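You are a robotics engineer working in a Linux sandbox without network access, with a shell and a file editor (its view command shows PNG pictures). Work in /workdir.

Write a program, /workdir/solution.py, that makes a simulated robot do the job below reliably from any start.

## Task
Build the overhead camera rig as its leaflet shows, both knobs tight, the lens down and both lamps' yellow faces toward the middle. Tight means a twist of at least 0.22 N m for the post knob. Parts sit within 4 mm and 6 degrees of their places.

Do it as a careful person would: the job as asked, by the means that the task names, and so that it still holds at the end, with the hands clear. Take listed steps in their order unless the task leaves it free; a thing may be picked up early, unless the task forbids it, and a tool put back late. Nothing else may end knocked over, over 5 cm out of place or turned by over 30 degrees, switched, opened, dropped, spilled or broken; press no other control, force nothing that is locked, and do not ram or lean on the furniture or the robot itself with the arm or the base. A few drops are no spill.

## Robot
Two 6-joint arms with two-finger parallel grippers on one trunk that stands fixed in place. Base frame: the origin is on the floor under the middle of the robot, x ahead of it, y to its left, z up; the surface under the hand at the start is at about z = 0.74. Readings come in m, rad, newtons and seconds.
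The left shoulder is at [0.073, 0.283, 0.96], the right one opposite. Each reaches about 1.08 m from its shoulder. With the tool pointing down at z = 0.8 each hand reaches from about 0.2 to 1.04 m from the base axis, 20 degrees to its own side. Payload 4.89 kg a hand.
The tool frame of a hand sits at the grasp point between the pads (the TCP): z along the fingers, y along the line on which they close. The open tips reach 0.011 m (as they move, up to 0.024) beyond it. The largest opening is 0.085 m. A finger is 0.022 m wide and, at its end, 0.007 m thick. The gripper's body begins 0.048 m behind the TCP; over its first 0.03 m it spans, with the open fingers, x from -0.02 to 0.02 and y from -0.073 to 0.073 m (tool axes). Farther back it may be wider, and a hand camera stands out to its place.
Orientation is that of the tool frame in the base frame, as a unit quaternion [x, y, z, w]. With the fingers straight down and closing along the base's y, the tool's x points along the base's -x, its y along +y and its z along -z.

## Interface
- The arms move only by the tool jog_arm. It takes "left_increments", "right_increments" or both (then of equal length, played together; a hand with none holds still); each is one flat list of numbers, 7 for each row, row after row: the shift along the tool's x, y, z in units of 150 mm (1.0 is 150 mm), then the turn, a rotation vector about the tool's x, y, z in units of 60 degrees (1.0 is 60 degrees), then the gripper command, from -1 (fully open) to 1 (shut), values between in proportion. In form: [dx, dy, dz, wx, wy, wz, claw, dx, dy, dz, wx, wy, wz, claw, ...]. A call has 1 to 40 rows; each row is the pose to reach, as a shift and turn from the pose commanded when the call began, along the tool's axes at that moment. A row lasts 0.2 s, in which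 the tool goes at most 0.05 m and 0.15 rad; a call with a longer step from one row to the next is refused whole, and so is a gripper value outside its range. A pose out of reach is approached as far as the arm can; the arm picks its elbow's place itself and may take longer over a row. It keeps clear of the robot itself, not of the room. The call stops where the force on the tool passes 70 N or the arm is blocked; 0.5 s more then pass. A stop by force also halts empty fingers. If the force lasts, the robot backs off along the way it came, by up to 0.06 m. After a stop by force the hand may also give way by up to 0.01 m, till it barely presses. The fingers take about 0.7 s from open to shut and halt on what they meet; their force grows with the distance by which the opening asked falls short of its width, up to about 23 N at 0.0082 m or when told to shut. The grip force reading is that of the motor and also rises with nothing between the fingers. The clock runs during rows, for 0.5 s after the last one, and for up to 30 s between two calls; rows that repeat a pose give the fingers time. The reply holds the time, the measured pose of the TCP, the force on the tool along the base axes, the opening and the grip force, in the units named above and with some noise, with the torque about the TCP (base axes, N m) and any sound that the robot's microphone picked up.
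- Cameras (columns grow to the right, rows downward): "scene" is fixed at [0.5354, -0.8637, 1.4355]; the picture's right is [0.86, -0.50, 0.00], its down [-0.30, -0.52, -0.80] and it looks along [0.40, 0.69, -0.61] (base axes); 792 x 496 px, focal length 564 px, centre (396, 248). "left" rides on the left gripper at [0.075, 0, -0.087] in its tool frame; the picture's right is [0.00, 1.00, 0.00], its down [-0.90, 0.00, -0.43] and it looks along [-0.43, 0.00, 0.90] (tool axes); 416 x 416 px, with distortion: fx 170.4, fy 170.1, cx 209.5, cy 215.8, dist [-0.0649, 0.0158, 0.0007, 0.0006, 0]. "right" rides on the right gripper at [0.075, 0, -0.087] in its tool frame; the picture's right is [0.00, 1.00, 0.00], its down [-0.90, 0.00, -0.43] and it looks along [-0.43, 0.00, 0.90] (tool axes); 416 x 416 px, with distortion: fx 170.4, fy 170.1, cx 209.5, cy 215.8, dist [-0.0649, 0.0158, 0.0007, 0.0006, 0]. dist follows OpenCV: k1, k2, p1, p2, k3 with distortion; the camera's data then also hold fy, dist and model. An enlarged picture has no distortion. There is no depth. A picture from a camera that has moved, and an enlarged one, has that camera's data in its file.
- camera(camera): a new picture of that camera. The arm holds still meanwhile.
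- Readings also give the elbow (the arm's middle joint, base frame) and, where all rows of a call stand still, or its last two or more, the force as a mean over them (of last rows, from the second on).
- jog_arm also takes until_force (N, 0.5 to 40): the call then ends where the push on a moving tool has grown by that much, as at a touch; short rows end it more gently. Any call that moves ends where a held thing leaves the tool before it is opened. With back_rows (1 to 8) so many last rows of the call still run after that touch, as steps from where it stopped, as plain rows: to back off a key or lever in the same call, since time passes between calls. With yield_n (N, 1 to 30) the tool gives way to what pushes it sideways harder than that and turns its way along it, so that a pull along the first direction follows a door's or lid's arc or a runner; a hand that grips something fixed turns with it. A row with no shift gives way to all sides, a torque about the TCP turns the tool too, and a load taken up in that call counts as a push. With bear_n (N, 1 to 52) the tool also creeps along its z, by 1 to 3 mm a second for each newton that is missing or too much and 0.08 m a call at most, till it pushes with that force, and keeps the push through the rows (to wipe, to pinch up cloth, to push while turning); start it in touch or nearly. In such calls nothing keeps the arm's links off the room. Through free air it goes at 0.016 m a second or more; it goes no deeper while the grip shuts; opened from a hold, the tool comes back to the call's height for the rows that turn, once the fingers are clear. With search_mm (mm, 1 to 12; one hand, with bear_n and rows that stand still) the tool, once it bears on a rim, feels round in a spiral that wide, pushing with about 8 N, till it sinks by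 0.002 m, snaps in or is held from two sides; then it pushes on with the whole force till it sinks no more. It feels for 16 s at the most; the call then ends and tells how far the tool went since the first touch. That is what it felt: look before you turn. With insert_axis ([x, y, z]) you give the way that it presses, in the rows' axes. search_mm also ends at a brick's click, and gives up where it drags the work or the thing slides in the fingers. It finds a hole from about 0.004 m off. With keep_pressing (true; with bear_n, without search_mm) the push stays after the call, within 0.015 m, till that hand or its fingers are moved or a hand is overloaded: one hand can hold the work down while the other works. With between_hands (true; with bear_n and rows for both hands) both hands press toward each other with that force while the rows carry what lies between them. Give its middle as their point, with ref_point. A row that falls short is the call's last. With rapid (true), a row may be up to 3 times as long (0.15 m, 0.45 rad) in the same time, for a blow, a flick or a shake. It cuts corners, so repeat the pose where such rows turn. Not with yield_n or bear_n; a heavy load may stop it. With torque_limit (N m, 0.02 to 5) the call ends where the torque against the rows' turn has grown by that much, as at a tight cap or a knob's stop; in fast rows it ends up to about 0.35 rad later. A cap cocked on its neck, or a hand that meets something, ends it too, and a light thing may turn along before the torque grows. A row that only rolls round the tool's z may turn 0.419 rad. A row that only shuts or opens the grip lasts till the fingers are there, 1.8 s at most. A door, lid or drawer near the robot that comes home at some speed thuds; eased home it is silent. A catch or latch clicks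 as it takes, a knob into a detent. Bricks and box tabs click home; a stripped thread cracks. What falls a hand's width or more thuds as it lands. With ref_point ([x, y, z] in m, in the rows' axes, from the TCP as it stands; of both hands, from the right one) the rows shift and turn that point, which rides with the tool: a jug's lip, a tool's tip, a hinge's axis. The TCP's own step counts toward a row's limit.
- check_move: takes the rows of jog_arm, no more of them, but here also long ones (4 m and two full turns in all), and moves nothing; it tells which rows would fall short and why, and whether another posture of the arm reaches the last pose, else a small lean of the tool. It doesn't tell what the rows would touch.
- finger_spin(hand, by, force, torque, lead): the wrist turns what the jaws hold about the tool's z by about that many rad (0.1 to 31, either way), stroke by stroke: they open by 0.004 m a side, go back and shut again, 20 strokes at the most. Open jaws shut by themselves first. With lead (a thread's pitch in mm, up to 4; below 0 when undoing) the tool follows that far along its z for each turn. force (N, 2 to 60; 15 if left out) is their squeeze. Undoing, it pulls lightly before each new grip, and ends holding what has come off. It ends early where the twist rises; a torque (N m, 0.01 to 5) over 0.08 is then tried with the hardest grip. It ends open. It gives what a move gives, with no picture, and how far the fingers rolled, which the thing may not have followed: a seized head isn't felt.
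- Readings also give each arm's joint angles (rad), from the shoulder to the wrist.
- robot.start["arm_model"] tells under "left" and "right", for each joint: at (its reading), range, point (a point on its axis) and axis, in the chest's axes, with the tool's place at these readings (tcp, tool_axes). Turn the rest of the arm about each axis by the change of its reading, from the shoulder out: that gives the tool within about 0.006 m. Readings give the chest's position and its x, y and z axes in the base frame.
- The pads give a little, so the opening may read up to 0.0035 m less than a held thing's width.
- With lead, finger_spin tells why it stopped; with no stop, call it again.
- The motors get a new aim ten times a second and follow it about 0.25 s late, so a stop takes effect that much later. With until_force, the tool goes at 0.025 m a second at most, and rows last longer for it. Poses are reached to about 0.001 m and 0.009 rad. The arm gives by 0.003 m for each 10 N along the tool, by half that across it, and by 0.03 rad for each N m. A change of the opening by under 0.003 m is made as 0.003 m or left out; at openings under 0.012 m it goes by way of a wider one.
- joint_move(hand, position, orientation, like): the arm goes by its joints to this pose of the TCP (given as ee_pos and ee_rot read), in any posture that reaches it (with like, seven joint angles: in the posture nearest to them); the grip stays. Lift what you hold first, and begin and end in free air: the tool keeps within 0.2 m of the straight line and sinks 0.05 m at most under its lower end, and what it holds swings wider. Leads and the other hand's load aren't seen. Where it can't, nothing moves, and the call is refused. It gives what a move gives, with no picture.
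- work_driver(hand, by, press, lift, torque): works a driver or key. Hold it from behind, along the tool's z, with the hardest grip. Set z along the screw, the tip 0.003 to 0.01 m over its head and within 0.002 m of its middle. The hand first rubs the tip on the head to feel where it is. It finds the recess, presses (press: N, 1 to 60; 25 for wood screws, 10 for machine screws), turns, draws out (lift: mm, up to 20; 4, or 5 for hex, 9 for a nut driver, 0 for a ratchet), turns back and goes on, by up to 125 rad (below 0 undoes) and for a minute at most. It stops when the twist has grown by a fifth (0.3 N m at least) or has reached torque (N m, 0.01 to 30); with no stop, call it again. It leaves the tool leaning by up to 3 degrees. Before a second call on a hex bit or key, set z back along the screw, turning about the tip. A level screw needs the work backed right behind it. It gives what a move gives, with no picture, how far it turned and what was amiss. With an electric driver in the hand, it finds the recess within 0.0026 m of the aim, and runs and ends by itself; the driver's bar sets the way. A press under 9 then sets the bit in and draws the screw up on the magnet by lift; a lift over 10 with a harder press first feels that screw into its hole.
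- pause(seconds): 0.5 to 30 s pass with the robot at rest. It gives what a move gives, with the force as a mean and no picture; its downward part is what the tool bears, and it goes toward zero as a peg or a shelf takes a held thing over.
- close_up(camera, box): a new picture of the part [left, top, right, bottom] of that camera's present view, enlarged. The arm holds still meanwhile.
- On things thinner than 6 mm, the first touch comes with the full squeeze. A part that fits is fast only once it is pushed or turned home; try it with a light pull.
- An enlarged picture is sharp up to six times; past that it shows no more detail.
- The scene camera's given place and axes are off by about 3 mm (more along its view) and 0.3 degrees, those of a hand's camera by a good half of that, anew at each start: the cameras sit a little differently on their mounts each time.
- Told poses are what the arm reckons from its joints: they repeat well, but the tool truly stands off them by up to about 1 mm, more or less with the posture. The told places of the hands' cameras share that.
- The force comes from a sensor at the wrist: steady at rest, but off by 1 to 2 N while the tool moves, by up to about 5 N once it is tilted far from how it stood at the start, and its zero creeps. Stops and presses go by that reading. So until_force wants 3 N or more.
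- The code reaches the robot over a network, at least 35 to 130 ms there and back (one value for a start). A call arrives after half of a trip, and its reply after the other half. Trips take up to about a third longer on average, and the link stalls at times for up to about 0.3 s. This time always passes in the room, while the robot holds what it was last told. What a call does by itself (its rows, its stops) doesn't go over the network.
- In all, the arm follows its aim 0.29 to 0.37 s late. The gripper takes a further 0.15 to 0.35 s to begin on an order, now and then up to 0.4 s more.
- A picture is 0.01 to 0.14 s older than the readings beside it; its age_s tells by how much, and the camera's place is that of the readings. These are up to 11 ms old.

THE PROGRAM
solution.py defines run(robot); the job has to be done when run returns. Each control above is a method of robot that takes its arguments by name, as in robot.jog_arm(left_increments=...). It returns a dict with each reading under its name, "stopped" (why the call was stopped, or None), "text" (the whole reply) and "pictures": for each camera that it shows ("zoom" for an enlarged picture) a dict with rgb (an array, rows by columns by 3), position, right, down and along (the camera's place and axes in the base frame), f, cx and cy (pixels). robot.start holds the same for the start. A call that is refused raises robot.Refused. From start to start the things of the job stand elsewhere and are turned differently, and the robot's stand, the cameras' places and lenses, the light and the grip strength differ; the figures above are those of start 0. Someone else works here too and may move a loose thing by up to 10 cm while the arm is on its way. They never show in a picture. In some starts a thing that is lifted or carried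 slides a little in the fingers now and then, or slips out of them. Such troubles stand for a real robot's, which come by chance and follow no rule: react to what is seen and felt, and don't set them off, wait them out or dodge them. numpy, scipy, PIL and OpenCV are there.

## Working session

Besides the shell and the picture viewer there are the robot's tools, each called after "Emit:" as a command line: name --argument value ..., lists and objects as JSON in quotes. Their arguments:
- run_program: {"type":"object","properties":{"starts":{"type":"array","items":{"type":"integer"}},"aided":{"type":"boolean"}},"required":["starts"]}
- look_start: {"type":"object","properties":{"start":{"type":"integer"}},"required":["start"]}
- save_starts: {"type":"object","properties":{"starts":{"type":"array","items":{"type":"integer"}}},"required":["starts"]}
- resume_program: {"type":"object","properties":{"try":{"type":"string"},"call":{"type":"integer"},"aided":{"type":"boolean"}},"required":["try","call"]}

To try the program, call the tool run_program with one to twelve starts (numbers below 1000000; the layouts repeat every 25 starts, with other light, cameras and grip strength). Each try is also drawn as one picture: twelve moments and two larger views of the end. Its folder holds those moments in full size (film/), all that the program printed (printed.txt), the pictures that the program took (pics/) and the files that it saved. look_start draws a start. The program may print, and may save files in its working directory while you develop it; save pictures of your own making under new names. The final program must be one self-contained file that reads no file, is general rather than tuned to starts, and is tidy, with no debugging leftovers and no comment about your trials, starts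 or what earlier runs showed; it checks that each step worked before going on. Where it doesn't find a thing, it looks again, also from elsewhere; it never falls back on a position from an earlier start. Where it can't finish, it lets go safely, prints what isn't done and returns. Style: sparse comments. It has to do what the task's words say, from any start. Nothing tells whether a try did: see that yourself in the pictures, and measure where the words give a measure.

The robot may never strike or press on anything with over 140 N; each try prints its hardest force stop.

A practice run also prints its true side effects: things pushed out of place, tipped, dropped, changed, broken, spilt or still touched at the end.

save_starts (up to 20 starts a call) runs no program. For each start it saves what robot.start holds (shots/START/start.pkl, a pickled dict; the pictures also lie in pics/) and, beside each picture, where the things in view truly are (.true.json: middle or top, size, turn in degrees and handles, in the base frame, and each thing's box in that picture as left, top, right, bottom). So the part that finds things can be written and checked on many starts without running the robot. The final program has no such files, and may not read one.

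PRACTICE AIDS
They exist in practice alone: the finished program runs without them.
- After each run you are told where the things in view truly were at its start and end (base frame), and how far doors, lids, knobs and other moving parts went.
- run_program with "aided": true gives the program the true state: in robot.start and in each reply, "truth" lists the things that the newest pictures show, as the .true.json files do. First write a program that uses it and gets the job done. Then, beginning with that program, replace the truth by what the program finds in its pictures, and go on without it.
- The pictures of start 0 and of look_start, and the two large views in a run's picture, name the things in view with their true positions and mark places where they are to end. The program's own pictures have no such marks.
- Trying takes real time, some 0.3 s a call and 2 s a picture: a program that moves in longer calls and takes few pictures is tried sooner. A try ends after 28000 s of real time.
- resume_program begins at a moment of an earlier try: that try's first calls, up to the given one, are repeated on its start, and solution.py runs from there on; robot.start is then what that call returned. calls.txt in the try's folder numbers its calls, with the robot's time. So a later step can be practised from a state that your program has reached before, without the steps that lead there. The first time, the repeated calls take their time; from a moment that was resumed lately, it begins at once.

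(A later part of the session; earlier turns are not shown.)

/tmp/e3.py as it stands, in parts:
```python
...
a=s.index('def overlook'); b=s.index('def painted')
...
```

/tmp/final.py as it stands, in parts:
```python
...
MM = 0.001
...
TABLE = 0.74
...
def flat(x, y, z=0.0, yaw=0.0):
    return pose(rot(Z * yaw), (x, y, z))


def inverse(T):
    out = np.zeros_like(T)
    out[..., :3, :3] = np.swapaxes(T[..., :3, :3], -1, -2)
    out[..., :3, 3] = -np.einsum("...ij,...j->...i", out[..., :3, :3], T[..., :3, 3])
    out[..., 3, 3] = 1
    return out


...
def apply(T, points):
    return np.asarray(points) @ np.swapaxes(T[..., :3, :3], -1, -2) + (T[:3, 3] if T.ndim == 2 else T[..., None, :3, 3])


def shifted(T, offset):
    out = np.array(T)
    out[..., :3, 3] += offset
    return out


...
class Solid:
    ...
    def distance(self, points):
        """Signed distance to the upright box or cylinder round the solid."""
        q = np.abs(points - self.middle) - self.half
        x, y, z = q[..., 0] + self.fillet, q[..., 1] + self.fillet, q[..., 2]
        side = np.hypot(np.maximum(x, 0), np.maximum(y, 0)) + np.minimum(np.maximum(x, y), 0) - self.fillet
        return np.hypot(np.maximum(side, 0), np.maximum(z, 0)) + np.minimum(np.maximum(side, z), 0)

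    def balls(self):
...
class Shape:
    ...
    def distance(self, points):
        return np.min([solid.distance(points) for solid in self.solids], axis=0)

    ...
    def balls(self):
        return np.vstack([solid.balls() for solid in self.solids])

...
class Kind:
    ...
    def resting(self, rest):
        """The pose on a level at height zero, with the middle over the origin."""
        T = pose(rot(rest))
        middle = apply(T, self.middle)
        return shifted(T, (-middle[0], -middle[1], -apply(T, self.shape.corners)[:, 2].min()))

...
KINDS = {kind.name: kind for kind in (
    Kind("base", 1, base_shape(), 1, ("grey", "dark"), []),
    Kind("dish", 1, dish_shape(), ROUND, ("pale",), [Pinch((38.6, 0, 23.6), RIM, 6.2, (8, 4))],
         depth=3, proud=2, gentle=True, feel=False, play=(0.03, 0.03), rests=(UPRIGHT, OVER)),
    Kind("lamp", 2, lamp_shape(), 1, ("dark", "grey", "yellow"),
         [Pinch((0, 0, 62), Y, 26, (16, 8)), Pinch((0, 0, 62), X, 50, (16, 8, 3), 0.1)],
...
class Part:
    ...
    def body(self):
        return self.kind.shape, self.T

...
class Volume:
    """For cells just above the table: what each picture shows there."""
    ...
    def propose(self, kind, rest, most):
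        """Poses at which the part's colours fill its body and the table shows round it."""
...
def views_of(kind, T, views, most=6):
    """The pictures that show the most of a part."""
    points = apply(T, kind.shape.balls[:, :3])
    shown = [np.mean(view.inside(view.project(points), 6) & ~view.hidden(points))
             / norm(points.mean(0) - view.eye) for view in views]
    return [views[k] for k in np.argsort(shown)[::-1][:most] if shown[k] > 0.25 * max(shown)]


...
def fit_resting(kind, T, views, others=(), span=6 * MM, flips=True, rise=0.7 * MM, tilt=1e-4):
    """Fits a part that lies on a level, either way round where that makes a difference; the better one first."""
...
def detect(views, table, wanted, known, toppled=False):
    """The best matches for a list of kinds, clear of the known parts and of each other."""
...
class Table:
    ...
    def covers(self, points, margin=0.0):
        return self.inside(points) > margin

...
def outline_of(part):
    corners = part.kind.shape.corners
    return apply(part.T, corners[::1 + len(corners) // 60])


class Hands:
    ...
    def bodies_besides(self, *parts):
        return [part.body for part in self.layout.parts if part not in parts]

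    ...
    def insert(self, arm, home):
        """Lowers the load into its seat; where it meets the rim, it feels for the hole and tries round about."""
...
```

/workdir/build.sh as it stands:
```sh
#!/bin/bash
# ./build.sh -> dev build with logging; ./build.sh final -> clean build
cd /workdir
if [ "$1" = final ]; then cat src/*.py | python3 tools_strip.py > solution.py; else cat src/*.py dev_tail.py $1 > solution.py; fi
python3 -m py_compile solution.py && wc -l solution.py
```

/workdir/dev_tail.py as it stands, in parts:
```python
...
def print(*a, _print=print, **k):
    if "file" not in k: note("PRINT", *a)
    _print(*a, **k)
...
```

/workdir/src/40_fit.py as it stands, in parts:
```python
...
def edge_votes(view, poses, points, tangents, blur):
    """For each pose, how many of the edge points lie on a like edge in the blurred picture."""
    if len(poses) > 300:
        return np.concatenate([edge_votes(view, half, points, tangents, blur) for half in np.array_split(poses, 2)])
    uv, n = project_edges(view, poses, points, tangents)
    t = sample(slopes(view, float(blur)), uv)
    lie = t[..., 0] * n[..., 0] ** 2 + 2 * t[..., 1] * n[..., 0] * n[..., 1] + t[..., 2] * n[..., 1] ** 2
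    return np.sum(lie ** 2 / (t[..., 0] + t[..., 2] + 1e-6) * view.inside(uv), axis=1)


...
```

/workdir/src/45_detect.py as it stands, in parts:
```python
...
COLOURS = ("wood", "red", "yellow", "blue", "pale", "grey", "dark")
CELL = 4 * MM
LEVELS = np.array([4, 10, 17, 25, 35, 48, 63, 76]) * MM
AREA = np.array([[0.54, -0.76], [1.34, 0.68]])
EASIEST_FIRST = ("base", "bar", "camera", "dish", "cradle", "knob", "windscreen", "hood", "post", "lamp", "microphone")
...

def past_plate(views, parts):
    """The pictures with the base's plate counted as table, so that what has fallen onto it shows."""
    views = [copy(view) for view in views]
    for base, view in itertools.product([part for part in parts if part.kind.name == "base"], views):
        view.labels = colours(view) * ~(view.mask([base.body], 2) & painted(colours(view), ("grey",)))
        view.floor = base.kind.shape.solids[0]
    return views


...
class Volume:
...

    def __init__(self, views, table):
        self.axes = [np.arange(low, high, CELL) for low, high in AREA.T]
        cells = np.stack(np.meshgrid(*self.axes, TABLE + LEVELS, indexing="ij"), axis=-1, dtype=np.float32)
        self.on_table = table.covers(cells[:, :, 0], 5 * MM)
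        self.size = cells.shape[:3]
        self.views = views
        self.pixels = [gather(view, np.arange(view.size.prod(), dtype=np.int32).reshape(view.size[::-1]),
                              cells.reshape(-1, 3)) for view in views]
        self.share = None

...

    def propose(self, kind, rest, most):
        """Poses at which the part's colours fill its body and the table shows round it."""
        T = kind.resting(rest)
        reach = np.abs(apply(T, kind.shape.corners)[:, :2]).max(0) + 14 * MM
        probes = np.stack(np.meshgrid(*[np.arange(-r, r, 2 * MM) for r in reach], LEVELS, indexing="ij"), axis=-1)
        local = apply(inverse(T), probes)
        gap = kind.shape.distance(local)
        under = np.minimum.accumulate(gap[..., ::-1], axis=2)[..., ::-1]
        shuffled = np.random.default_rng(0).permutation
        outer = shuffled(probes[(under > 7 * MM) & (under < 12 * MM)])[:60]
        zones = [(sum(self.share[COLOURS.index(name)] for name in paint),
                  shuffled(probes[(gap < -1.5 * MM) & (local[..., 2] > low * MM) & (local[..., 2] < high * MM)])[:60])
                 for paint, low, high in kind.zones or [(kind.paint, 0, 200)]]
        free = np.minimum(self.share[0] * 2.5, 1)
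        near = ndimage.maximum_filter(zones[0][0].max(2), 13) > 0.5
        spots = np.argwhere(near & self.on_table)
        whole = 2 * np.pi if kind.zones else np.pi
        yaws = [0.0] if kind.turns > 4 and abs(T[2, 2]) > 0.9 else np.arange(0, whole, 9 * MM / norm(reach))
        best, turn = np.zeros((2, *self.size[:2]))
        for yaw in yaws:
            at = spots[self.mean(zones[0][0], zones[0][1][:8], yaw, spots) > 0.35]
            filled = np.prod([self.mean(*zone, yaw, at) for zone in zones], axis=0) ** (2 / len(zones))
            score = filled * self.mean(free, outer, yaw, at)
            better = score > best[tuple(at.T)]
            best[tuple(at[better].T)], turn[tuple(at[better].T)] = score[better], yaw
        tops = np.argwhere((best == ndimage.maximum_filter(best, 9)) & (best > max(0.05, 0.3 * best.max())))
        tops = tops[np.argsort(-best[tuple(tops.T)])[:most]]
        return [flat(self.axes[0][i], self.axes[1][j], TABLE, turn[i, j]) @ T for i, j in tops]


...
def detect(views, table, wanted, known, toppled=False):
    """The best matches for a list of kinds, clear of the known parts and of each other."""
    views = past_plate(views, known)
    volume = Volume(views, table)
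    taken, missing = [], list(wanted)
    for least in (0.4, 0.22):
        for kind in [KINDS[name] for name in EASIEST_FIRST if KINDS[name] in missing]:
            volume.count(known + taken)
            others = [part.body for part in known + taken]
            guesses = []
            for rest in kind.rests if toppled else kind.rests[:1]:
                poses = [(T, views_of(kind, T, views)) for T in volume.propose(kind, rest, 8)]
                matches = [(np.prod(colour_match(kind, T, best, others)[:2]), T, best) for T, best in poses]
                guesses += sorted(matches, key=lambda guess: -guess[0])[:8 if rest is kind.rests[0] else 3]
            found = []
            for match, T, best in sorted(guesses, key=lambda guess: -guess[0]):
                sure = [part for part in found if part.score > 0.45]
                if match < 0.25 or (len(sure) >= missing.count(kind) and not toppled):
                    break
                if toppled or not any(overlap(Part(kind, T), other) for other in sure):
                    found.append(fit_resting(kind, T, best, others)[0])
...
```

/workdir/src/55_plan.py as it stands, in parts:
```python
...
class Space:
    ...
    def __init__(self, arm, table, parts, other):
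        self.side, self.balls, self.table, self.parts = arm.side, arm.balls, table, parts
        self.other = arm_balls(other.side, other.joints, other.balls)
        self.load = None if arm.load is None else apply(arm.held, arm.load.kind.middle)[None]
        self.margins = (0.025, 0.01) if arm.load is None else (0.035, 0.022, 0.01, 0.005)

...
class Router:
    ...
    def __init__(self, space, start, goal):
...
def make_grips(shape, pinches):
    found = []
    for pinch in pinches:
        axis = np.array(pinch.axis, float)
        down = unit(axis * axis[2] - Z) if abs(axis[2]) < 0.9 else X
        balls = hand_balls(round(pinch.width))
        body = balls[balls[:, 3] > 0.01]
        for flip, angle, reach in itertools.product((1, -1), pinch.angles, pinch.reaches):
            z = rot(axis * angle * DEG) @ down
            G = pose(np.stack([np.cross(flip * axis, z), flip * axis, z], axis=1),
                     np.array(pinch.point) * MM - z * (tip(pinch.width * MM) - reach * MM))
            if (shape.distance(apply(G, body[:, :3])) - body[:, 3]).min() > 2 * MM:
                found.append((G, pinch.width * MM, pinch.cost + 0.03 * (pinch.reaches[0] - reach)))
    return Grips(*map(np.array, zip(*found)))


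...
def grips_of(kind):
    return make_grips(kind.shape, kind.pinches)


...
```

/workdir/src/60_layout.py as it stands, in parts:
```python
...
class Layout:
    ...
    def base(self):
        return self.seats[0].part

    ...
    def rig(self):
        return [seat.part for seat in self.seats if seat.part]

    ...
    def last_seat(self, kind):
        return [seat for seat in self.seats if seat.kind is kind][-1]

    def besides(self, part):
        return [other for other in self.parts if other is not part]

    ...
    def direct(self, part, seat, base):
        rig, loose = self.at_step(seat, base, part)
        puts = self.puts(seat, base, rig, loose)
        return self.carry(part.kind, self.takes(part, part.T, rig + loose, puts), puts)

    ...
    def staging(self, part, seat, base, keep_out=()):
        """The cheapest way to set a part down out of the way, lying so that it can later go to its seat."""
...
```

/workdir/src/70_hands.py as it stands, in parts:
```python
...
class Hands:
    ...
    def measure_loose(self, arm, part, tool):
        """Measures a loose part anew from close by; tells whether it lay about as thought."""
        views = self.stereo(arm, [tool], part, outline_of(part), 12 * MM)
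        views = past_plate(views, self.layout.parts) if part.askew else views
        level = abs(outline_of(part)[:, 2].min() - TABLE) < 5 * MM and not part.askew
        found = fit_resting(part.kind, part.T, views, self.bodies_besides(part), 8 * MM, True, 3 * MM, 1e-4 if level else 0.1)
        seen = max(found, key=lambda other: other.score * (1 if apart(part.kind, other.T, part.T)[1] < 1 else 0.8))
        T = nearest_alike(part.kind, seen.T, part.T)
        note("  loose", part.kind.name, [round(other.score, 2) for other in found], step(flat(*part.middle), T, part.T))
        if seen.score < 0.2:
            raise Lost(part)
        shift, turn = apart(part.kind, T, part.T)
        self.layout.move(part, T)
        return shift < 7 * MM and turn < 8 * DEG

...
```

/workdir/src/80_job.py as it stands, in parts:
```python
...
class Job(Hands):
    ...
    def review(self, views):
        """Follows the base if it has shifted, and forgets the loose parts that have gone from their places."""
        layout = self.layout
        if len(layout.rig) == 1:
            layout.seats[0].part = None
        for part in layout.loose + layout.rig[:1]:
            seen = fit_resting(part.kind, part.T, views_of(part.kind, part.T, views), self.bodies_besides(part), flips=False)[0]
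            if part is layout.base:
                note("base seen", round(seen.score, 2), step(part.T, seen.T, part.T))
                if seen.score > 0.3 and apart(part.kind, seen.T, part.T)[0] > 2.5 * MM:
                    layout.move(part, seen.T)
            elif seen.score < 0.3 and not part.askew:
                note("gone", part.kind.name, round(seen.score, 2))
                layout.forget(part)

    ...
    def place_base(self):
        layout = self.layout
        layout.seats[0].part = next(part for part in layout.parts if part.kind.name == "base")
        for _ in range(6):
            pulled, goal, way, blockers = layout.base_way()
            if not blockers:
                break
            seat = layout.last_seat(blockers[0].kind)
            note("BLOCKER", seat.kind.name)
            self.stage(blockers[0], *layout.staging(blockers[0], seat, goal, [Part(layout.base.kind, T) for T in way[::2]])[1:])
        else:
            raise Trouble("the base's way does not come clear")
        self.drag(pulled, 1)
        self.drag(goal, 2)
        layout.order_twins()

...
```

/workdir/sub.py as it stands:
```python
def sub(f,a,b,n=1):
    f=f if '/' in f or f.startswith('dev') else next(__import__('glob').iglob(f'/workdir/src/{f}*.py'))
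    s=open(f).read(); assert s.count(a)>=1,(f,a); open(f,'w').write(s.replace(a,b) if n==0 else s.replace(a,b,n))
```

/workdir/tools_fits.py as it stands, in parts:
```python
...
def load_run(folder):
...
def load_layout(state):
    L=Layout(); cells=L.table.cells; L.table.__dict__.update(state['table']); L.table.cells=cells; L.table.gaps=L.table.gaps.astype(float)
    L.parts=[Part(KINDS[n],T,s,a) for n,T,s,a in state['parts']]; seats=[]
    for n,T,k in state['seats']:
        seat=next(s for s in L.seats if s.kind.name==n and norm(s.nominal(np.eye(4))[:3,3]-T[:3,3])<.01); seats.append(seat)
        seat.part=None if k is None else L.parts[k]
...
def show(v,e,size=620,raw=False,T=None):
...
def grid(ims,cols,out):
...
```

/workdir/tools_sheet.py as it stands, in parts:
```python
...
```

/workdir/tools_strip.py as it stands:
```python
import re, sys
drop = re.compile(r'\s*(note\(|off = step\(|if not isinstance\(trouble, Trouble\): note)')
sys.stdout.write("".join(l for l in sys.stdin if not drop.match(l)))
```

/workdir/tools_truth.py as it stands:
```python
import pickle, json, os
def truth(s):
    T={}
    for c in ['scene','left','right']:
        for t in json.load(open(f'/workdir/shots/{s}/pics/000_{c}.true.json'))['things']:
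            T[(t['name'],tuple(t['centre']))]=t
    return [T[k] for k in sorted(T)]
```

```bash
cd /workdir && cat > /tmp/cnt.py <<'EOF'
import sys; sys.path.insert(0,'/workdir')
from dev_common import *
print({k.name:len(grips_of(k).costs) for k in KINDS.values() if k.pinches})
EOF
python3 /tmp/cnt.py; cat > /tmp/e6.py <<'EOF'
from sub import sub
sub('55','''        body = balls[balls[:, 3] > 0.01]
''','''        body, tips = balls[balls[:, 3] > 0.01], balls[balls[:, 3] < 0.005, :3] * [1, 0, 1]
''')
sub('55','''            if (shape.distance(apply(G, body[:, :3])) - body[:, 3]).min() > 2 * MM:
                found.append((G, pinch.width * MM, pinch.cost + 0.03 * (pinch.reaches[0] - reach)))
''','''            bite = -shape.distance(apply(G, tips)).min() / MM
            if bite > 0.9 and (shape.distance(apply(G, body[:, :3])) - body[:, 3]).min() > 2 * MM:
                found.append((G, pinch.width * MM, pinch.cost + 0.03 * (pinch.reaches[0] - reach) + 0.15 * max(0, 2.5 - bite)))
''')
sub('40','''    if len(poses) > 300:
''','''    if len(points) < 8:
        return np.zeros(len(poses))
    if len(poses) > 300:
''')
sub('45','''    def __init__(self, views, table):
''','''    def __init__(self, views, table, bases):
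''')
sub('45','''        self.on_table = table.covers(cells[:, :, 0], 5 * MM)
''','''        self.floors = [(0.0, table.covers(cells[:, :, 0], 5 * MM))]
        self.floors += [(PLATE, base.kind.shape.distance(apply(inverse(base.T), cells[:, :, 0])) < 5 * MM) for base in bases]
''')
sub('45','''    def propose(self, kind, rest, most):
        """Poses at which the part's colours fill its body and the table shows round it."""
        T = kind.resting(rest)
''','''    def propose(self, kind, rest, height, area):
        """Poses at which the part's colours fill its body and the table shows round it."""
        T = shifted(kind.resting(rest), Z * height)
''')
sub('45','np.argwhere(near & self.on_table)','np.argwhere(near & area)')
sub('45','tops = tops[np.argsort(-best[tuple(tops.T)])[:most]]','tops = tops[np.argsort(-best[tuple(tops.T)])[:8]]')
sub('45','''    views = past_plate(views, known)
    volume = Volume(views, table)
''','''    views = past_plate(views, known)
    volume = Volume(views, table, bases_among(known))
''')
sub('45','''            for rest in kind.rests if toppled else kind.rests[:1]:
                poses = [(T, views_of(kind, T, views)) for T in volume.propose(kind, rest, 8)]
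''','''            for rest, floor in itertools.product(kind.rests if toppled else kind.rests[:1], volume.floors):
                poses = [(T, views_of(kind, T, views)) for T in volume.propose(kind, rest, *floor)]
''')
sub('45','''def past_plate(views, parts):''','''def bases_among(parts):
    return [part for part in parts if part.kind.name == "base"]


def past_plate(views, parts):''')
sub('45','''itertools.product([part for part in parts if part.kind.name == "base"], views)''','itertools.product(bases_among(parts), views)')
sub('45','CELL = 4 * MM\n','CELL = 4 * MM\nPLATE = 12 * MM\n')
sub('80','''next(part for part in layout.parts if part.kind.name == "base")''','bases_among(layout.parts)[0]')
sub('70','''        views = past_plate(views, self.layout.parts) if part.askew else views
        level = abs(outline_of(part)[:, 2].min() - TABLE) < 5 * MM and not part.askew
''','''        level = abs(outline_of(part)[:, 2].min() - TABLE) < 5 * MM and not part.askew
        views = views if level else past_plate(views, self.layout.parts)
''')
sub('80','''        for part in layout.loose + layout.rig[:1]:
            seen = fit_resting(part.kind, part.T, views_of(part.kind, part.T, views), self.bodies_besides(part), flips=False)[0]
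''','''        for part in layout.loose + layout.rig[:1]:
            best = past_plate(views_of(part.kind, part.T, views), layout.besides(part))
            seen = fit_resting(part.kind, part.T, best, self.bodies_besides(part), flips=False)[0]
''')
EOF
PYTHONPATH=. python3 /tmp/e6.py; python3 /tmp/cnt.py; cat > /tmp/t7.py <<'EOF'
import sys,time; sys.path.insert(0,'/workdir')
from tools_fits import *
ims=[]
D=load_run('runs/028_start50'); calls=sorted(D['states'])
for call in calls[-4:-1]:
    S=D['states'][call]; L=load_layout(S)
    k=next(k for k,x in enumerate(D['surveys']) if x[0]>call)
    ids=D['surveys'][k]+D['surveys'][k+1]
    for n in ids: D['view'][n].wood=S['arms'][1 if D['view'][n].camera=='left' else -1][2]
    for sub in (ids[:32],ids):
        views=[D['view'][n] for n in sub]; t=time.time()
        found=detect(views,L.table,L.missing,L.parts,True)
        print(call,len(sub),[k.name for k in L.missing],[(p.kind.name,round(p.score,2),p.askew,p.middle*1000,p.T[2,:3]) for p in found],round(time.time()-t))
    T=flat(.772,-.041,.752)
    e=dict(shape=KINDS['knob'].shape,fit=found[0].T if found else T,bodies=[q.body for q in L.parts],why='',kind='knob',score=0)
    ims+=[show(v,e,300) for v in views_of(KINDS['knob'],T,views)[:5]]
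    for p in found:
        L.parts.append(p); seat=L.last_seat(p.kind); print('direct',L.direct(p,seat,L.base.T).cost,'stage',L.staging(p,seat,L.base.T)[0])
grid(ims,5,'/tmp/a.png')
EOF
python3 /tmp/t7.py
```

```text
{'dish': 48, 'lamp': 326, 'hood': 288, 'post': 790, 'bar': 595, 'knob': 384, 'cradle': 1160, 'camera': 276, 'microphone': 260, 'windscreen': 144}
{'dish': 48, 'lamp': 322, 'hood': 288, 'post': 790, 'bar': 523, 'knob': 364, 'cradle': 1028, 'camera': 276, 'microphone': 248, 'windscreen': 144}
1127 32 ['knob'] [('knob', np.float64(0.58), False, array([773.1 , -40.43, 762.54]), array([ 0., -0., -1.]))] 7
1127 37 ['knob'] [('knob', np.float64(0.56), False, array([772.84, -40.42, 762.36]), array([ 0., -0., -1.]))] 7
direct inf stage 6.0804981386067105
1187 32 ['knob'] [('knob', np.float64(0.59), False, array([773.18, -40.69, 762.71]), array([ 0., -0., -1.]))] 9
1187 35 ['knob'] [('knob', np.float64(0.55), False, array([773.12, -40.55, 761.98]), array([ 0., -0., -1.]))] 9
direct inf stage inf
1241 32 ['knob'] [('knob', np.float64(0.52), False, array([773.18, -40.22, 763.11]), array([ 0.,  0., -1.]))] 6
1241 35 ['knob'] [('knob', np.float64(0.53), False, array([773.05, -40.26, 762.26]), array([ 0., -0., -1.]))] 6
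direct inf stage 6.080844573307618
```

View /tmp/a.png

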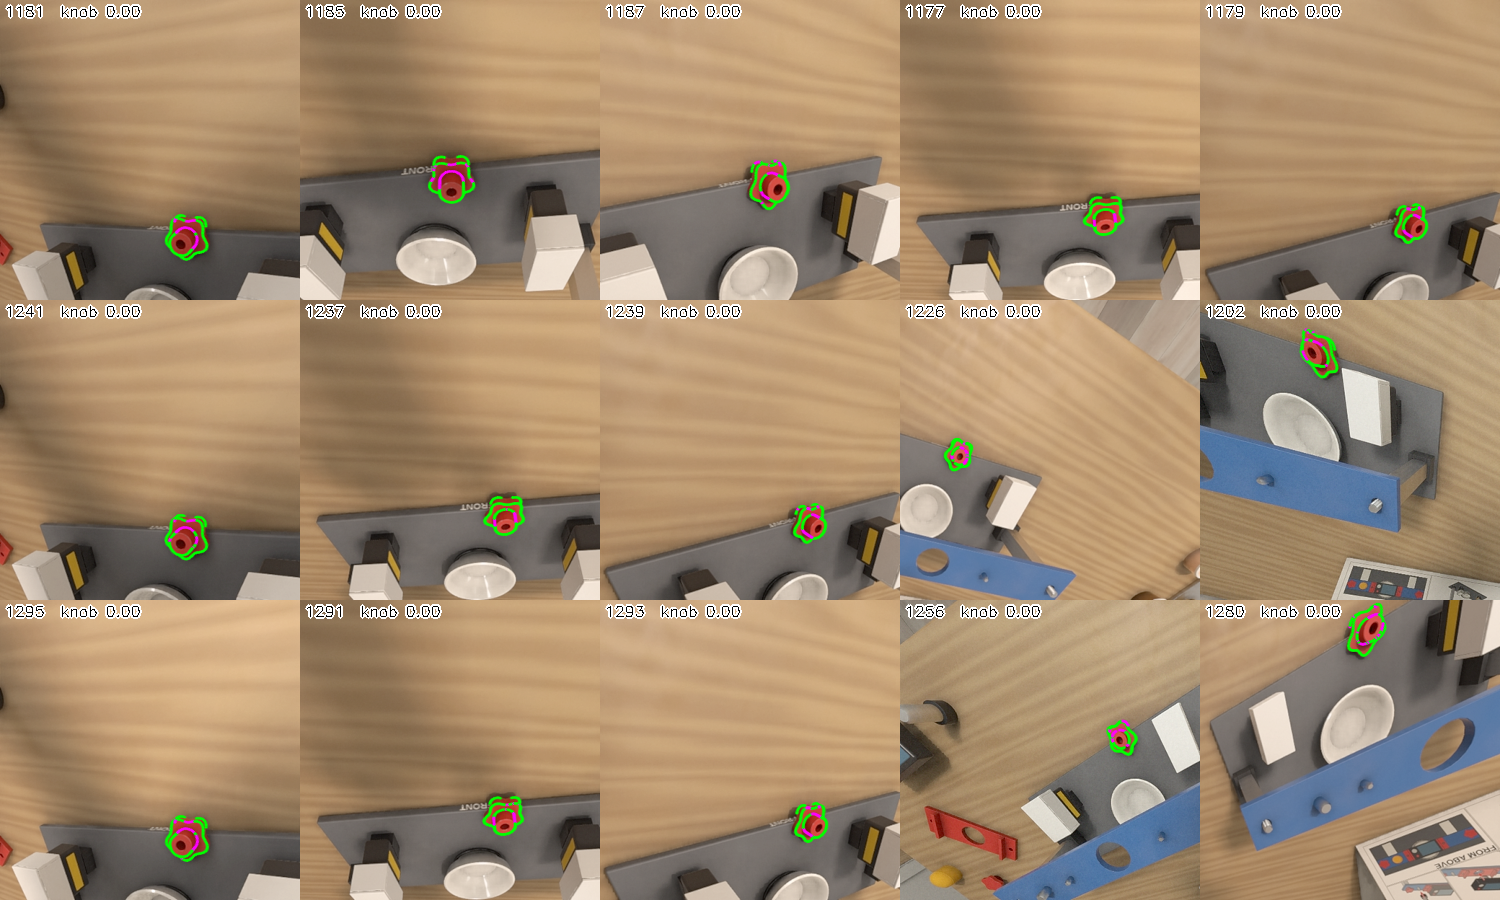

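```bash
cd /workdir && ./build.sh && cp -r src versions/src_030
```

```text
2375 solution.py
```

Emit:
run_program --starts '[52,54,57,59,61,48,49,72,75,76]'

```text
start 52: the program ran to its end; ended at 1469 s after 672 calls; force stops 0; side effects: none; picture: runs/030_start52/film.png
truly, at the start (base frame, m): rig base middle [0.879, -0.161, 0.76], turned -83.0 degrees; prop dish middle [1.092, -0.409, 0.756], turned -77.0 degrees; cross bar middle [0.703, -0.081, 0.754], turned -91.0 degrees; square post middle [0.795, 0.219, 0.75], turned -88.0 degrees; camera cradle middle [0.761, -0.437, 0.75], turned -86.0 degrees; pocket camera middle [0.907, -0.428, 0.766], turned 102.0 degrees; diffuser hood middle [0.944, 0.195, 0.756], turned 174.0 degrees; microphone middle [0.743, -0.328, 0.773], turned 75.0 degrees; video lamp middle [0.928, 0.066, 0.781], turned 104.0 degrees; microphone windscreen middle [0.686, -0.433, 0.761], turned 5.0 degrees; diffuser hood middle [0.786, 0.291, 0.756], turned -91.0 degrees; square post middle [0.793, 0.175, 0.75], turned -90.0 degrees; video lamp middle [0.801, 0.121, 0.781], turned -149.0 degrees; post knob middle [1.079, -0.317, 0.75], turned 93.0 degrees; post knob middle [0.894, -0.536, 0.75], turned -29.0 degrees; chili relish pot middle [0.677, 0.41, 0.758], turned -90.0 degrees
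truly, at the end (base frame, m): rig base middle [0.801, -0.111, 0.76], turned -84.0 degrees; prop dish middle [0.82, -0.11, 0.768], turned -54.0 degrees; cross bar middle [0.821, -0.109, 0.936], turned -84.0 degrees; square post middle [0.837, -0.258, 0.848], turned 4.0 degrees; camera cradle middle [0.822, -0.108, 0.942], turned -84.0 degrees; pocket camera middle [0.822, -0.108, 0.944], turned -84.0 degrees; diffuser hood middle [0.776, -0.219, 0.82], turned -174.0 degrees; microphone middle [0.832, -0.208, 0.965], turned 82.0 degrees; video lamp middle [0.756, -0.011, 0.793], turned 6.0 degrees; microphone windscreen middle [0.832, -0.208, 0.993], turned 28.0 degrees; diffuser hood middle [0.756, -0.011, 0.82], turned -174.0 degrees; square post middle [0.805, 0.04, 0.848], turned -86.0 degrees; video lamp middle [0.777, -0.22, 0.793], turned -174.0 degrees; post knob middle [0.837, -0.258, 0.942], turned 36.0 degrees; post knob middle [0.805, 0.04, 0.942], turned -39.0 degrees; artichoke fritter middle [0.677, 0.58, 0.758], turned -73.0 degrees
The rig is built.

start 54: the program ran to its end; ended at 2207 s after 1212 calls; force stops 0; side effects: pressed on oak table with the arm or base; picture: runs/030_start54/film.png
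truly, at the start (base frame, m): rig base middle [0.861, -0.143, 0.76], turned -88.0 degrees; prop dish middle [1.06, -0.554, 0.756], turned 98.0 degrees; cross bar middle [0.723, -0.25, 0.754], turned -90.0 degrees; square post middle [0.888, 0.265, 0.75], turned -56.0 degrees; camera cradle middle [1.046, -0.271, 0.75], turned -43.0 degrees; pocket camera middle [0.931, -0.477, 0.766], turned -20.0 degrees; diffuser hood middle [0.667, 0.088, 0.756], turned -175.0 degrees; microphone middle [0.73, -0.542, 0.773], turned 18.0 degrees; video lamp middle [0.749, 0.269, 0.781], turned -45.0 degrees; microphone windscreen middle [0.639, -0.248, 0.761], turned -178.0 degrees; diffuser hood middle [0.893, 0.128, 0.756], turned 69.0 degrees; square post middle [0.732, 0.161, 0.75], turned -85.0 degrees; video lamp middle [0.666, -0.048, 0.781], turned -88.0 degrees; post knob middle [0.9, -0.387, 0.75], turned 17.0 degrees; post knob middle [0.828, -0.446, 0.75], turned 16.0 degrees; chili relish pot middle [0.677, 0.41, 0.758], turned -90.0 degrees
truly, at the end (base frame, m): rig base middle [0.821, -0.101, 0.76], turned -84.0 degrees; prop dish middle [0.841, -0.099, 0.768], turned 134.0 degrees; cross bar middle [0.841, -0.099, 0.936], turned 96.0 degrees; square post middle [0.825, 0.05, 0.848], turned -86.0 degrees; camera cradle middle [0.842, -0.098, 0.942], turned 96.0 degrees; pocket camera middle [0.842, -0.098, 0.944], turned -84.0 degrees; diffuser hood middle [0.797, -0.21, 0.82], turned -174.0 degrees; microphone middle [0.853, -0.198, 0.965], turned 39.0 degrees; video lamp middle [0.775, -0.001, 0.793], turned 6.0 degrees; microphone windscreen middle [0.854, -0.198, 0.993], turned -114.0 degrees; diffuser hood middle [0.775, -0.001, 0.82], turned 6.0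 degrees; square post middle [0.857, -0.248, 0.848], turned -176.0 degrees; video lamp middle [0.797, -0.209, 0.793], turned -174.0 degrees; post knob middle [0.826, 0.05, 0.942], turned 168.0 degrees; post knob middle [0.857, -0.248, 0.942], turned -37.0 degrees; artichoke fritter middle [0.677, 0.58, 0.758], turned -73.0 degrees
Trouble: the bar is not where it was
Trouble: the cradle has left the fingers
Trouble: the post does not go into its seat
Trouble: the bar does not show in the fingers
Trouble: the knob is not upright yet
Trouble: the knob is not upright yet
The rig is built.

start 57: the program ran to its end; ended at 1559 s after 694 calls; force stops 0; side effects: none; picture: runs/030_start57/film.png
truly, at the start (base frame, m): rig base middle [0.834, -0.083, 0.76], turned -84.0 degrees; prop dish middle [1.005, -0.367, 0.756], turned -73.0 degrees; cross bar middle [0.707, -0.075, 0.754], turned -90.0 degrees; square post middle [0.725, 0.345, 0.75], turned -81.0 degrees; camera cradle middle [1.058, -0.186, 0.75], turned 128.0 degrees; pocket camera middle [0.78, -0.396, 0.766], turned 19.0 degrees; diffuser hood middle [0.859, 0.35, 0.756], turned -102.0 degrees; microphone middle [0.921, -0.348, 0.773], turned 90.0 degrees; video lamp middle [0.64, -0.021, 0.781], turned 167.0 degrees; microphone windscreen middle [0.667, -0.352, 0.761], turned 77.0 degrees; diffuser hood middle [0.779, 0.158, 0.756], turned 1.0 degrees; square post middle [0.909, 0.246, 0.75], turned -72.0 degrees; video lamp middle [0.671, 0.253, 0.781], turned -137.0 degrees; post knob middle [0.884, -0.408, 0.75], turned 159.0 degrees; post knob middle [0.82, -0.49, 0.75], turned 23.0 degrees; chili relish pot middle [0.677, 0.51, 0.758], turned -90.0 degrees
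truly, at the end (base frame, m): rig base middle [0.834, -0.083, 0.76], turned -84.0 degrees; prop dish middle [0.854, -0.081, 0.768], turned -39.0 degrees; cross bar middle [0.854, -0.081, 0.936], turned -83.0 degrees; square post middle [0.87, -0.23, 0.848], turned -176.0 degrees; camera cradle middle [0.854, -0.08, 0.942], turned -83.0 degrees; pocket camera middle [0.854, -0.08, 0.944], turned -83.0 degrees; diffuser hood middle [0.787, 0.018, 0.82], turned -173.0 degrees; microphone middle [0.866, -0.18, 0.965], turned 97.0 degrees; video lamp middle [0.787, 0.017, 0.793], turned 7.0 degrees; microphone windscreen middle [0.866, -0.18, 0.993], turned 84.0 degrees; diffuser hood middle [0.811, -0.192, 0.82], turned 6.0 degrees; square post middle [0.837, 0.068, 0.848], turned -86.0 degrees; video lamp middle [0.811, -0.192, 0.793], turned -174.0 degrees; post knob middle [0.837, 0.068, 0.942], turned 99.0 degrees; post knob middle [0.87, -0.23, 0.942], turned 38.0 degrees; artichoke fritter middle [0.677, 0.61, 0.758], turned -114.0 degrees
Trouble: the dish is not where it was
The rig is built.

start 59: the program ran to its end; ended at 1454 s after 647 calls; force stops 0; side effects: none; picture: runs/030_start59/film.png
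truly, at the start (base frame, m): rig base middle [0.857, -0.075, 0.76], turned -90.0 degrees; prop dish middle [0.931, -0.322, 0.756], turned -9.0 degrees; cross bar middle [0.733, -0.066, 0.754], turned -86.0 degrees; square post middle [0.791, 0.316, 0.75], turned -88.0 degrees; camera cradle middle [0.825, -0.371, 0.75], turned -96.0 degrees; pocket camera middle [0.685, -0.387, 0.766], turned 149.0 degrees; diffuser hood middle [0.76, 0.405, 0.756], turned 25.0 degrees; microphone middle [0.68, -0.479, 0.773], turned -105.0 degrees; video lamp middle [0.64, -0.054, 0.781], turned -121.0 degrees; microphone windscreen middle [1.042, -0.348, 0.761], turned -142.0 degrees; diffuser hood middle [0.649, 0.032, 0.756], turned 163.0 degrees; square post middle [0.741, 0.2, 0.75], turned -58.0 degrees; video lamp middle [0.907, 0.173, 0.781], turned -82.0 degrees; post knob middle [1.024, -0.457, 0.75], turned 24.0 degrees; post knob middle [0.993, -0.21, 0.75], turned 24.0 degrees; chili relish pot middle [0.677, 0.51, 0.758], turned -90.0 degrees
truly, at the end (base frame, m): rig base middle [0.821, -0.051, 0.76], turned -90.0 degrees; prop dish middle [0.842, -0.051, 0.768], turned 21.0 degrees; cross bar middle [0.842, -0.05, 0.936], turned -90.0 degrees; square post middle [0.841, 0.099, 0.848], turned -92.0 degrees; camera cradle middle [0.842, -0.05, 0.942], turned -90.0 degrees; pocket camera middle [0.843, -0.049, 0.944], turned -90.0 degrees; diffuser hood middle [0.786, 0.053, 0.82], turned 0.0 degrees; microphone middle [0.842, -0.151, 0.965], turned -75.0 degrees; video lamp middle [0.787, -0.157, 0.793], turned -180.0 degrees; microphone windscreen middle [0.842, -0.151, 0.993], turned -127.0 degrees; diffuser hood middle [0.786, -0.157, 0.82], turned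 -180.0 degrees; square post middle [0.842, -0.201, 0.848], turned -92.0 degrees; video lamp middle [0.786, 0.053, 0.793], turned 0.0 degrees; post knob middle [0.842, -0.201, 0.942], turned 96.0 degrees; post knob middle [0.841, 0.099, 0.942], turned 22.0 degrees; artichoke fritter middle [0.677, 0.61, 0.758], turned -114.0 degrees
The rig is built.

start 61: the program ran to its end; ended at 561 s after 415 calls; force stops 0; side effects: none; picture: runs/030_start61/film.png
truly, at the start (base frame, m): rig base middle [1.008, -0.102, 0.76], turned 179.0 degrees; prop dish middle [0.965, -0.277, 0.756], turned -164.0 degrees; cross bar middle [0.708, -0.035, 0.754], turned -80.0 degrees; square post middle [0.806, 0.37, 0.75], turned -91.0 degrees; camera cradle middle [0.787, -0.305, 0.75], turned -90.0 degrees; pocket camera middle [0.689, -0.293, 0.766], turned 48.0 degrees; diffuser hood middle [0.907, 0.226, 0.756], turned 69.0 degrees; microphone middle [0.668, -0.393, 0.773], turned 64.0 degrees; video lamp middle [0.668, 0.255, 0.781], turned -161.0 degrees; microphone windscreen middle [0.891, -0.388, 0.761], turned 122.0 degrees; diffuser hood middle [0.884, 0.089, 0.756], turned -85.0 degrees; square post middle [0.858, 0.292, 0.75], turned -94.0 degrees; video lamp middle [0.937, 0.426, 0.781], turned -125.0 degrees; post knob middle [0.865, -0.235, 0.75], turned -48.0 degrees; post knob middle [1.067, -0.255, 0.75], turned 81.0 degrees; chili relish pot middle [0.677, 0.56, 0.758], turned -90.0 degrees
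truly, at the end (base frame, m): rig base middle [1.008, -0.102, 0.76], turned 179.0 degrees; prop dish middle [1.002, -0.288, 0.756], turned -157.0 degrees; cross bar middle [0.776, -0.221, 0.768], turned -1.0 degrees; square post middle [0.806, 0.37, 0.75], turned -91.0 degrees; camera cradle middle [0.787, -0.305, 0.75], turned -90.0 degrees; pocket camera middle [0.688, -0.298, 0.766], turned 46.0 degrees; diffuser hood middle [0.907, 0.226, 0.756], turned 69.0 degrees; microphone middle [0.668, -0.393, 0.773], turned 64.0 degrees; video lamp middle [0.668, 0.255, 0.781], turned -161.0 degrees; microphone windscreen middle [0.891, -0.388, 0.761], turned 122.0 degrees; diffuser hood middle [0.884, 0.089, 0.756], turned -85.0 degrees; square post middle [0.858, 0.292, 0.75], turned -94.0 degrees; video lamp middle [0.937, 0.426, 0.781], turned -125.0 degrees; post knob middle [0.87, -0.228, 0.751], turned -35.0 degrees; post knob middle [1.067, -0.255, 0.75], turned 81.0 degrees; chili relish pot middle [0.677, 0.56, 0.758], turned -90.0 degrees
Trouble: the bar does not show in the fingers
Trouble: not found: knob
Trouble: not found: knob
Trouble: not found: knob
Trouble: not found: knob
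Trouble: not found: knob
Trouble: not found: knob
Not done: base, dish, lamp, lamp, hood, hood, post, post, bar, knob, knob, cradle, camera, microphone, windscreen

start 48: the program ran to its end; ended at 1592 s after 755 calls; force stops 0; side effects: none; picture: runs/030_start48/film.png
truly, at the start (base frame, m): rig base middle [0.917, -0.077, 0.76], turned 93.0 degrees; prop dish middle [1.035, -0.332, 0.756], turned 17.0 degrees; cross bar middle [0.78, -0.121, 0.754], turned -87.0 degrees; square post middle [0.82, 0.276, 0.75], turned -88.0 degrees; camera cradle middle [0.702, -0.512, 0.75], turned 76.0 degrees; pocket camera middle [0.696, -0.339, 0.766], turned -98.0 degrees; diffuser hood middle [0.916, 0.337, 0.756], turned 99.0 degrees; microphone middle [0.938, -0.527, 0.773], turned -9.0 degrees; video lamp middle [0.732, 0.176, 0.781], turned 5.0 degrees; microphone windscreen middle [0.87, -0.547, 0.761], turned 49.0 degrees; diffuser hood middle [0.835, 0.156, 0.756], turned -165.0 degrees; square post middle [0.855, 0.222, 0.75], turned -90.0 degrees; video lamp middle [0.694, 0.101, 0.781], turned 71.0 degrees; post knob middle [0.912, -0.357, 0.75], turned -102.0 degrees; post knob middle [0.836, -0.425, 0.75], turned 32.0 degrees; chili relish pot middle [0.727, 0.46, 0.758], turned -90.0 degrees
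truly, at the end (base frame, m): rig base middle [0.882, -0.063, 0.76], turned 95.0 degrees; prop dish middle [0.862, -0.064, 0.768], turned 83.0 degrees; cross bar middle [0.862, -0.064, 0.936], turned 96.0 degrees; square post middle [0.848, 0.085, 0.848], turned -87.0 degrees; camera cradle middle [0.862, -0.063, 0.942], turned 95.0 degrees; pocket camera middle [0.862, -0.063, 0.944], turned 95.0 degrees; diffuser hood middle [0.907, 0.045, 0.82], turned -175.0 degrees; microphone middle [0.852, 0.036, 0.965], turned 33.0 degrees; video lamp middle [0.907, 0.045, 0.793], turned 5.0 degrees; microphone windscreen middle [0.852, 0.036, 0.993], turned 100.0 degrees; diffuser hood middle [0.925, -0.165, 0.82], turned -175.0 degrees; square post middle [0.876, -0.214, 0.848], turned -87.0 degrees; video lamp middle [0.926, -0.164, 0.793], turned -175.0 degrees; post knob middle [0.848, 0.085, 0.942], turned -78.0 degrees; post knob middle [0.876, -0.214, 0.942], turned -7.0 degrees; artichoke fritter middle [0.727, 0.63, 0.758], turned -73.0 degrees
Trouble: the cradle does not show in the fingers
The rig is built.

start 49: the program ran to its end; ended at 1601 s after 744 calls; force stops 0; side effects: none; picture: runs/030_start49/film.png
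truly, at the start (base frame, m): rig base middle [0.856, -0.036, 0.76], turned -97.0 degrees; prop dish middle [1.009, -0.283, 0.756], turned 94.0 degrees; cross bar middle [0.704, -0.101, 0.754], turned -91.0 degrees; square post middle [0.742, 0.351, 0.75], turned -87.0 degrees; camera cradle middle [0.872, -0.367, 0.75], turned 172.0 degrees; pocket camera middle [0.726, -0.47, 0.766], turned 97.0 degrees; diffuser hood middle [0.826, 0.204, 0.756], turned -141.0 degrees; microphone middle [0.646, -0.187, 0.773], turned 103.0 degrees; video lamp middle [0.925, 0.174, 0.781], turned 0.0 degrees; microphone windscreen middle [0.68, -0.346, 0.761], turned -65.0 degrees; diffuser hood middle [0.719, 0.18, 0.756], turned 65.0 degrees; square post middle [0.798, 0.287, 0.75], turned -86.0 degrees; video lamp middle [0.855, 0.425, 0.781], turned -90.0 degrees; post knob middle [1.036, -0.113, 0.75], turned -27.0 degrees; post knob middle [1.006, -0.378, 0.75], turned 146.0 degrees; chili relish pot middle [0.677, 0.51, 0.758], turned -90.0 degrees
truly, at the end (base frame, m): rig base middle [0.831, -0.039, 0.76], turned -90.0 degrees; prop dish middle [0.852, -0.038, 0.768], turned 154.0 degrees; cross bar middle [0.851, -0.038, 0.936], turned -90.0 degrees; square post middle [0.851, -0.189, 0.848], turned -92.0 degrees; camera cradle middle [0.852, -0.038, 0.942], turned -90.0 degrees; pocket camera middle [0.852, -0.039, 0.944], turned -90.0 degrees; diffuser hood middle [0.796, 0.067, 0.82], turned 180.0 degrees; microphone middle [0.852, -0.139, 0.965], turned 103.0 degrees; video lamp middle [0.796, 0.066, 0.793], turned 0.0 degrees; microphone windscreen middle [0.852, -0.139, 0.993], turned -48.0 degrees; diffuser hood middle [0.795, -0.144, 0.82], turned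 0.0 degrees; square post middle [0.852, 0.111, 0.848], turned -92.0 degrees; video lamp middle [0.796, -0.144, 0.793], turned 180.0 degrees; post knob middle [0.851, -0.189, 0.942], turned -115.0 degrees; artichoke fritter middle [0.677, 0.61, 0.758], turned -114.0 degrees; chili relish pot middle [0.677, 0.51, 0.758], turned -90.0 degrees
Trouble: the post has left the fingers
The rig is built.

start 72: the program ran to its end; ended at 1317 s after 607 calls; force stops 0; side effects: none; picture: runs/030_start72/film.png
truly, at the start (base frame, m): rig base middle [0.822, -0.153, 0.76], turned -91.0 degrees; prop dish middle [1.03, -0.212, 0.756], turned 179.0 degrees; cross bar middle [0.697, -0.097, 0.754], turned -90.0 degrees; square post middle [0.755, 0.316, 0.75], turned -113.0 degrees; camera cradle middle [0.925, -0.449, 0.75], turned -10.0 degrees; pocket camera middle [0.714, -0.411, 0.766], turned -103.0 degrees; diffuser hood middle [0.929, 0.079, 0.756], turned -24.0 degrees; microphone middle [0.722, -0.507, 0.773], turned -117.0 degrees; video lamp middle [0.945, 0.221, 0.781], turned -35.0 degrees; microphone windscreen middle [0.811, -0.521, 0.761], turned 106.0 degrees; diffuser hood middle [0.963, -0.042, 0.756], turned -115.0 degrees; square post middle [0.785, 0.175, 0.75], turned -81.0 degrees; video lamp middle [0.639, 0.133, 0.781], turned -150.0 degrees; post knob middle [0.623, -0.561, 0.75], turned 151.0 degrees; post knob middle [0.634, -0.428, 0.75], turned -63.0 degrees; chili relish pot middle [0.677, 0.46, 0.758], turned -90.0 degrees
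truly, at the end (base frame, m): rig base middle [0.782, -0.13, 0.76], turned -90.0 degrees; prop dish middle [0.803, -0.13, 0.768], turned -121.0 degrees; cross bar middle [0.803, -0.13, 0.936], turned -90.0 degrees; square post middle [0.802, -0.28, 0.848], turned -92.0 degrees; camera cradle middle [0.803, -0.13, 0.942], turned 90.0 degrees; pocket camera middle [0.804, -0.13, 0.944], turned -89.0 degrees; diffuser hood middle [0.748, -0.026, 0.82], turned 0.0 degrees; microphone middle [0.803, -0.23, 0.965], turned -102.0 degrees; video lamp middle [0.748, -0.025, 0.793], turned 0.0 degrees; microphone windscreen middle [0.802, -0.23, 0.993], turned 121.0 degrees; diffuser hood middle [0.746, -0.236, 0.82], turned -180.0 degrees; square post middle [0.803, 0.02, 0.848], turned -92.0 degrees; video lamp middle [0.747, -0.235, 0.793], turned -180.0 degrees; post knob middle [0.802, -0.28, 0.942], turned 169.0 degrees; post knob middle [0.803, 0.02, 0.942], turned -42.0 degrees; artichoke fritter middle [0.677, 0.63, 0.758], turned -73.0 degrees
The rig is built.

start 75: the program ran to its end; ended at 498 s after 414 calls; force stops 0; side effects: none; picture: runs/030_start75/film.png
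truly, at the start (base frame, m): rig base middle [0.876, -0.072, 0.76], turned -85.0 degrees; prop dish middle [1.042, -0.393, 0.756], turned 117.0 degrees; cross bar middle [0.734, -0.086, 0.754], turned -91.0 degrees; square post middle [0.822, 0.334, 0.75], turned -91.0 degrees; camera cradle middle [0.806, -0.387, 0.75], turned -137.0 degrees; pocket camera middle [0.671, -0.353, 0.766], turned -86.0 degrees; diffuser hood middle [0.778, 0.182, 0.756], turned -72.0 degrees; microphone middle [0.662, -0.257, 0.773], turned 29.0 degrees; video lamp middle [0.666, 0.125, 0.781], turned 129.0 degrees; microphone windscreen middle [0.851, -0.515, 0.761], turned -100.0 degrees; diffuser hood middle [0.666, 0.022, 0.756], turned -81.0 degrees; square post middle [0.76, 0.268, 0.75], turned -78.0 degrees; video lamp middle [0.773, 0.418, 0.781], turned -16.0 degrees; post knob middle [1.044, -0.184, 0.75], turned -145.0 degrees; post knob middle [1.08, -0.495, 0.75], turned 119.0 degrees; chili relish pot middle [0.677, 0.51, 0.758], turned -90.0 degrees
truly, at the end (base frame, m): rig base middle [0.876, -0.072, 0.76], turned -85.0 degrees; prop dish middle [0.735, -0.5, 0.756], turned 147.0 degrees; cross bar middle [0.93, -0.28, 0.754], turned 0.0 degrees; square post middle [0.822, 0.334, 0.75], turned -91.0 degrees; camera cradle middle [0.675, -0.12, 0.75], turned 180.0 degrees; pocket camera middle [0.671, -0.353, 0.766], turned -86.0 degrees; diffuser hood middle [0.778, 0.182, 0.756], turned -72.0 degrees; microphone middle [0.662, -0.257, 0.773], turned 29.0 degrees; video lamp middle [0.666, 0.125, 0.781], turned 129.0 degrees; microphone windscreen middle [0.851, -0.515, 0.761], turned -100.0 degrees; diffuser hood middle [0.666, 0.022, 0.756], turned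 -81.0 degrees; square post middle [0.76, 0.268, 0.75], turned -78.0 degrees; video lamp middle [0.773, 0.418, 0.781], turned -16.0 degrees; post knob middle [1.044, -0.184, 0.75], turned -145.0 degrees; post knob middle [1.08, -0.495, 0.75], turned 119.0 degrees; artichoke fritter middle [0.677, 0.61, 0.758], turned -114.0 degrees
Trouble: the bar cannot be taken as it lies
Trouble: the bar cannot be taken as it lies
Trouble: the bar cannot be taken as it lies
Trouble: the bar cannot be taken as it lies
Trouble: the bar cannot be taken as it lies
Trouble: the bar cannot be taken as it lies
Not done: dish, lamp, lamp, hood, hood, post, post, bar, knob, knob, cradle, camera, microphone, windscreen

start 76: the program ran to its end; ended at 1022 s after 677 calls; force stops 0; side effects: rg knob1 on the floor; picture: runs/030_start76/film.png
truly, at the start (base frame, m): rig base middle [0.862, -0.082, 0.76], turned -88.0 degrees; prop dish middle [1.064, -0.208, 0.756], turned 28.0 degrees; cross bar middle [0.677, -0.067, 0.754], turned -81.0 degrees; square post middle [0.74, 0.336, 0.75], turned -89.0 degrees; camera cradle middle [0.864, -0.378, 0.75], turned 40.0 degrees; pocket camera middle [0.68, -0.329, 0.766], turned 123.0 degrees; diffuser hood middle [0.673, 0.408, 0.756], turned 70.0 degrees; microphone middle [0.739, -0.51, 0.773], turned -148.0 degrees; video lamp middle [0.672, 0.239, 0.781], turned -118.0 degrees; microphone windscreen middle [0.712, -0.426, 0.761], turned 52.0 degrees; diffuser hood middle [0.871, 0.146, 0.756], turned -144.0 degrees; square post middle [0.831, 0.246, 0.75], turned -91.0 degrees; video lamp middle [0.927, 0.388, 0.781], turned -121.0 degrees; post knob middle [1.075, -0.318, 0.75], turned 174.0 degrees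; post knob middle [1.085, -0.4, 0.75], turned -178.0 degrees; chili relish pot middle [0.677, 0.51, 0.758], turned -90.0 degrees
truly, at the end (base frame, m): rig base middle [0.823, -0.091, 0.76], turned -84.0 degrees; prop dish middle [1.064, -0.208, 0.756], turned 28.0 degrees; cross bar middle [0.677, -0.067, 0.754], turned -81.0 degrees; square post middle [0.74, 0.336, 0.75], turned -89.0 degrees; camera cradle middle [0.864, -0.378, 0.75], turned 40.0 degrees; pocket camera middle [0.68, -0.329, 0.766], turned 123.0 degrees; diffuser hood middle [0.673, 0.408, 0.756], turned 70.0 degrees; microphone middle [0.739, -0.51, 0.773], turned -148.0 degrees; video lamp middle [0.672, 0.239, 0.781], turned -118.0 degrees; microphone windscreen middle [0.712, -0.426, 0.761], turned 52.0 degrees; diffuser hood middle [0.871, 0.146, 0.756], turned -144.0 degrees; square post middle [0.831, 0.246, 0.75], turned -91.0 degrees; video lamp middle [0.927, 0.388, 0.781], turned -121.0 degrees; post knob middle [0.808, -0.322, 0.75], turned -143.0 degrees; post knob middle [0.909, -0.664, 0.01], turned 88.0 degrees; artichoke fritter middle [0.677, 0.61, 0.758], turned -114.0 degrees
Trouble: the base is not where it was
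Trouble: the knob has left the fingers
Trouble: the knob is not upright yet
Trouble: the knob is not upright yet
Trouble: not found: knob
Trouble: not found: knob
Trouble: not found: knob
Trouble: not found: knob
Trouble: not found: knob
Trouble: not found: knob
Not done: base, dish, lamp, lamp, hood, hood, post, post, bar, knob, knob, cradle, camera, microphone, windscreen
```

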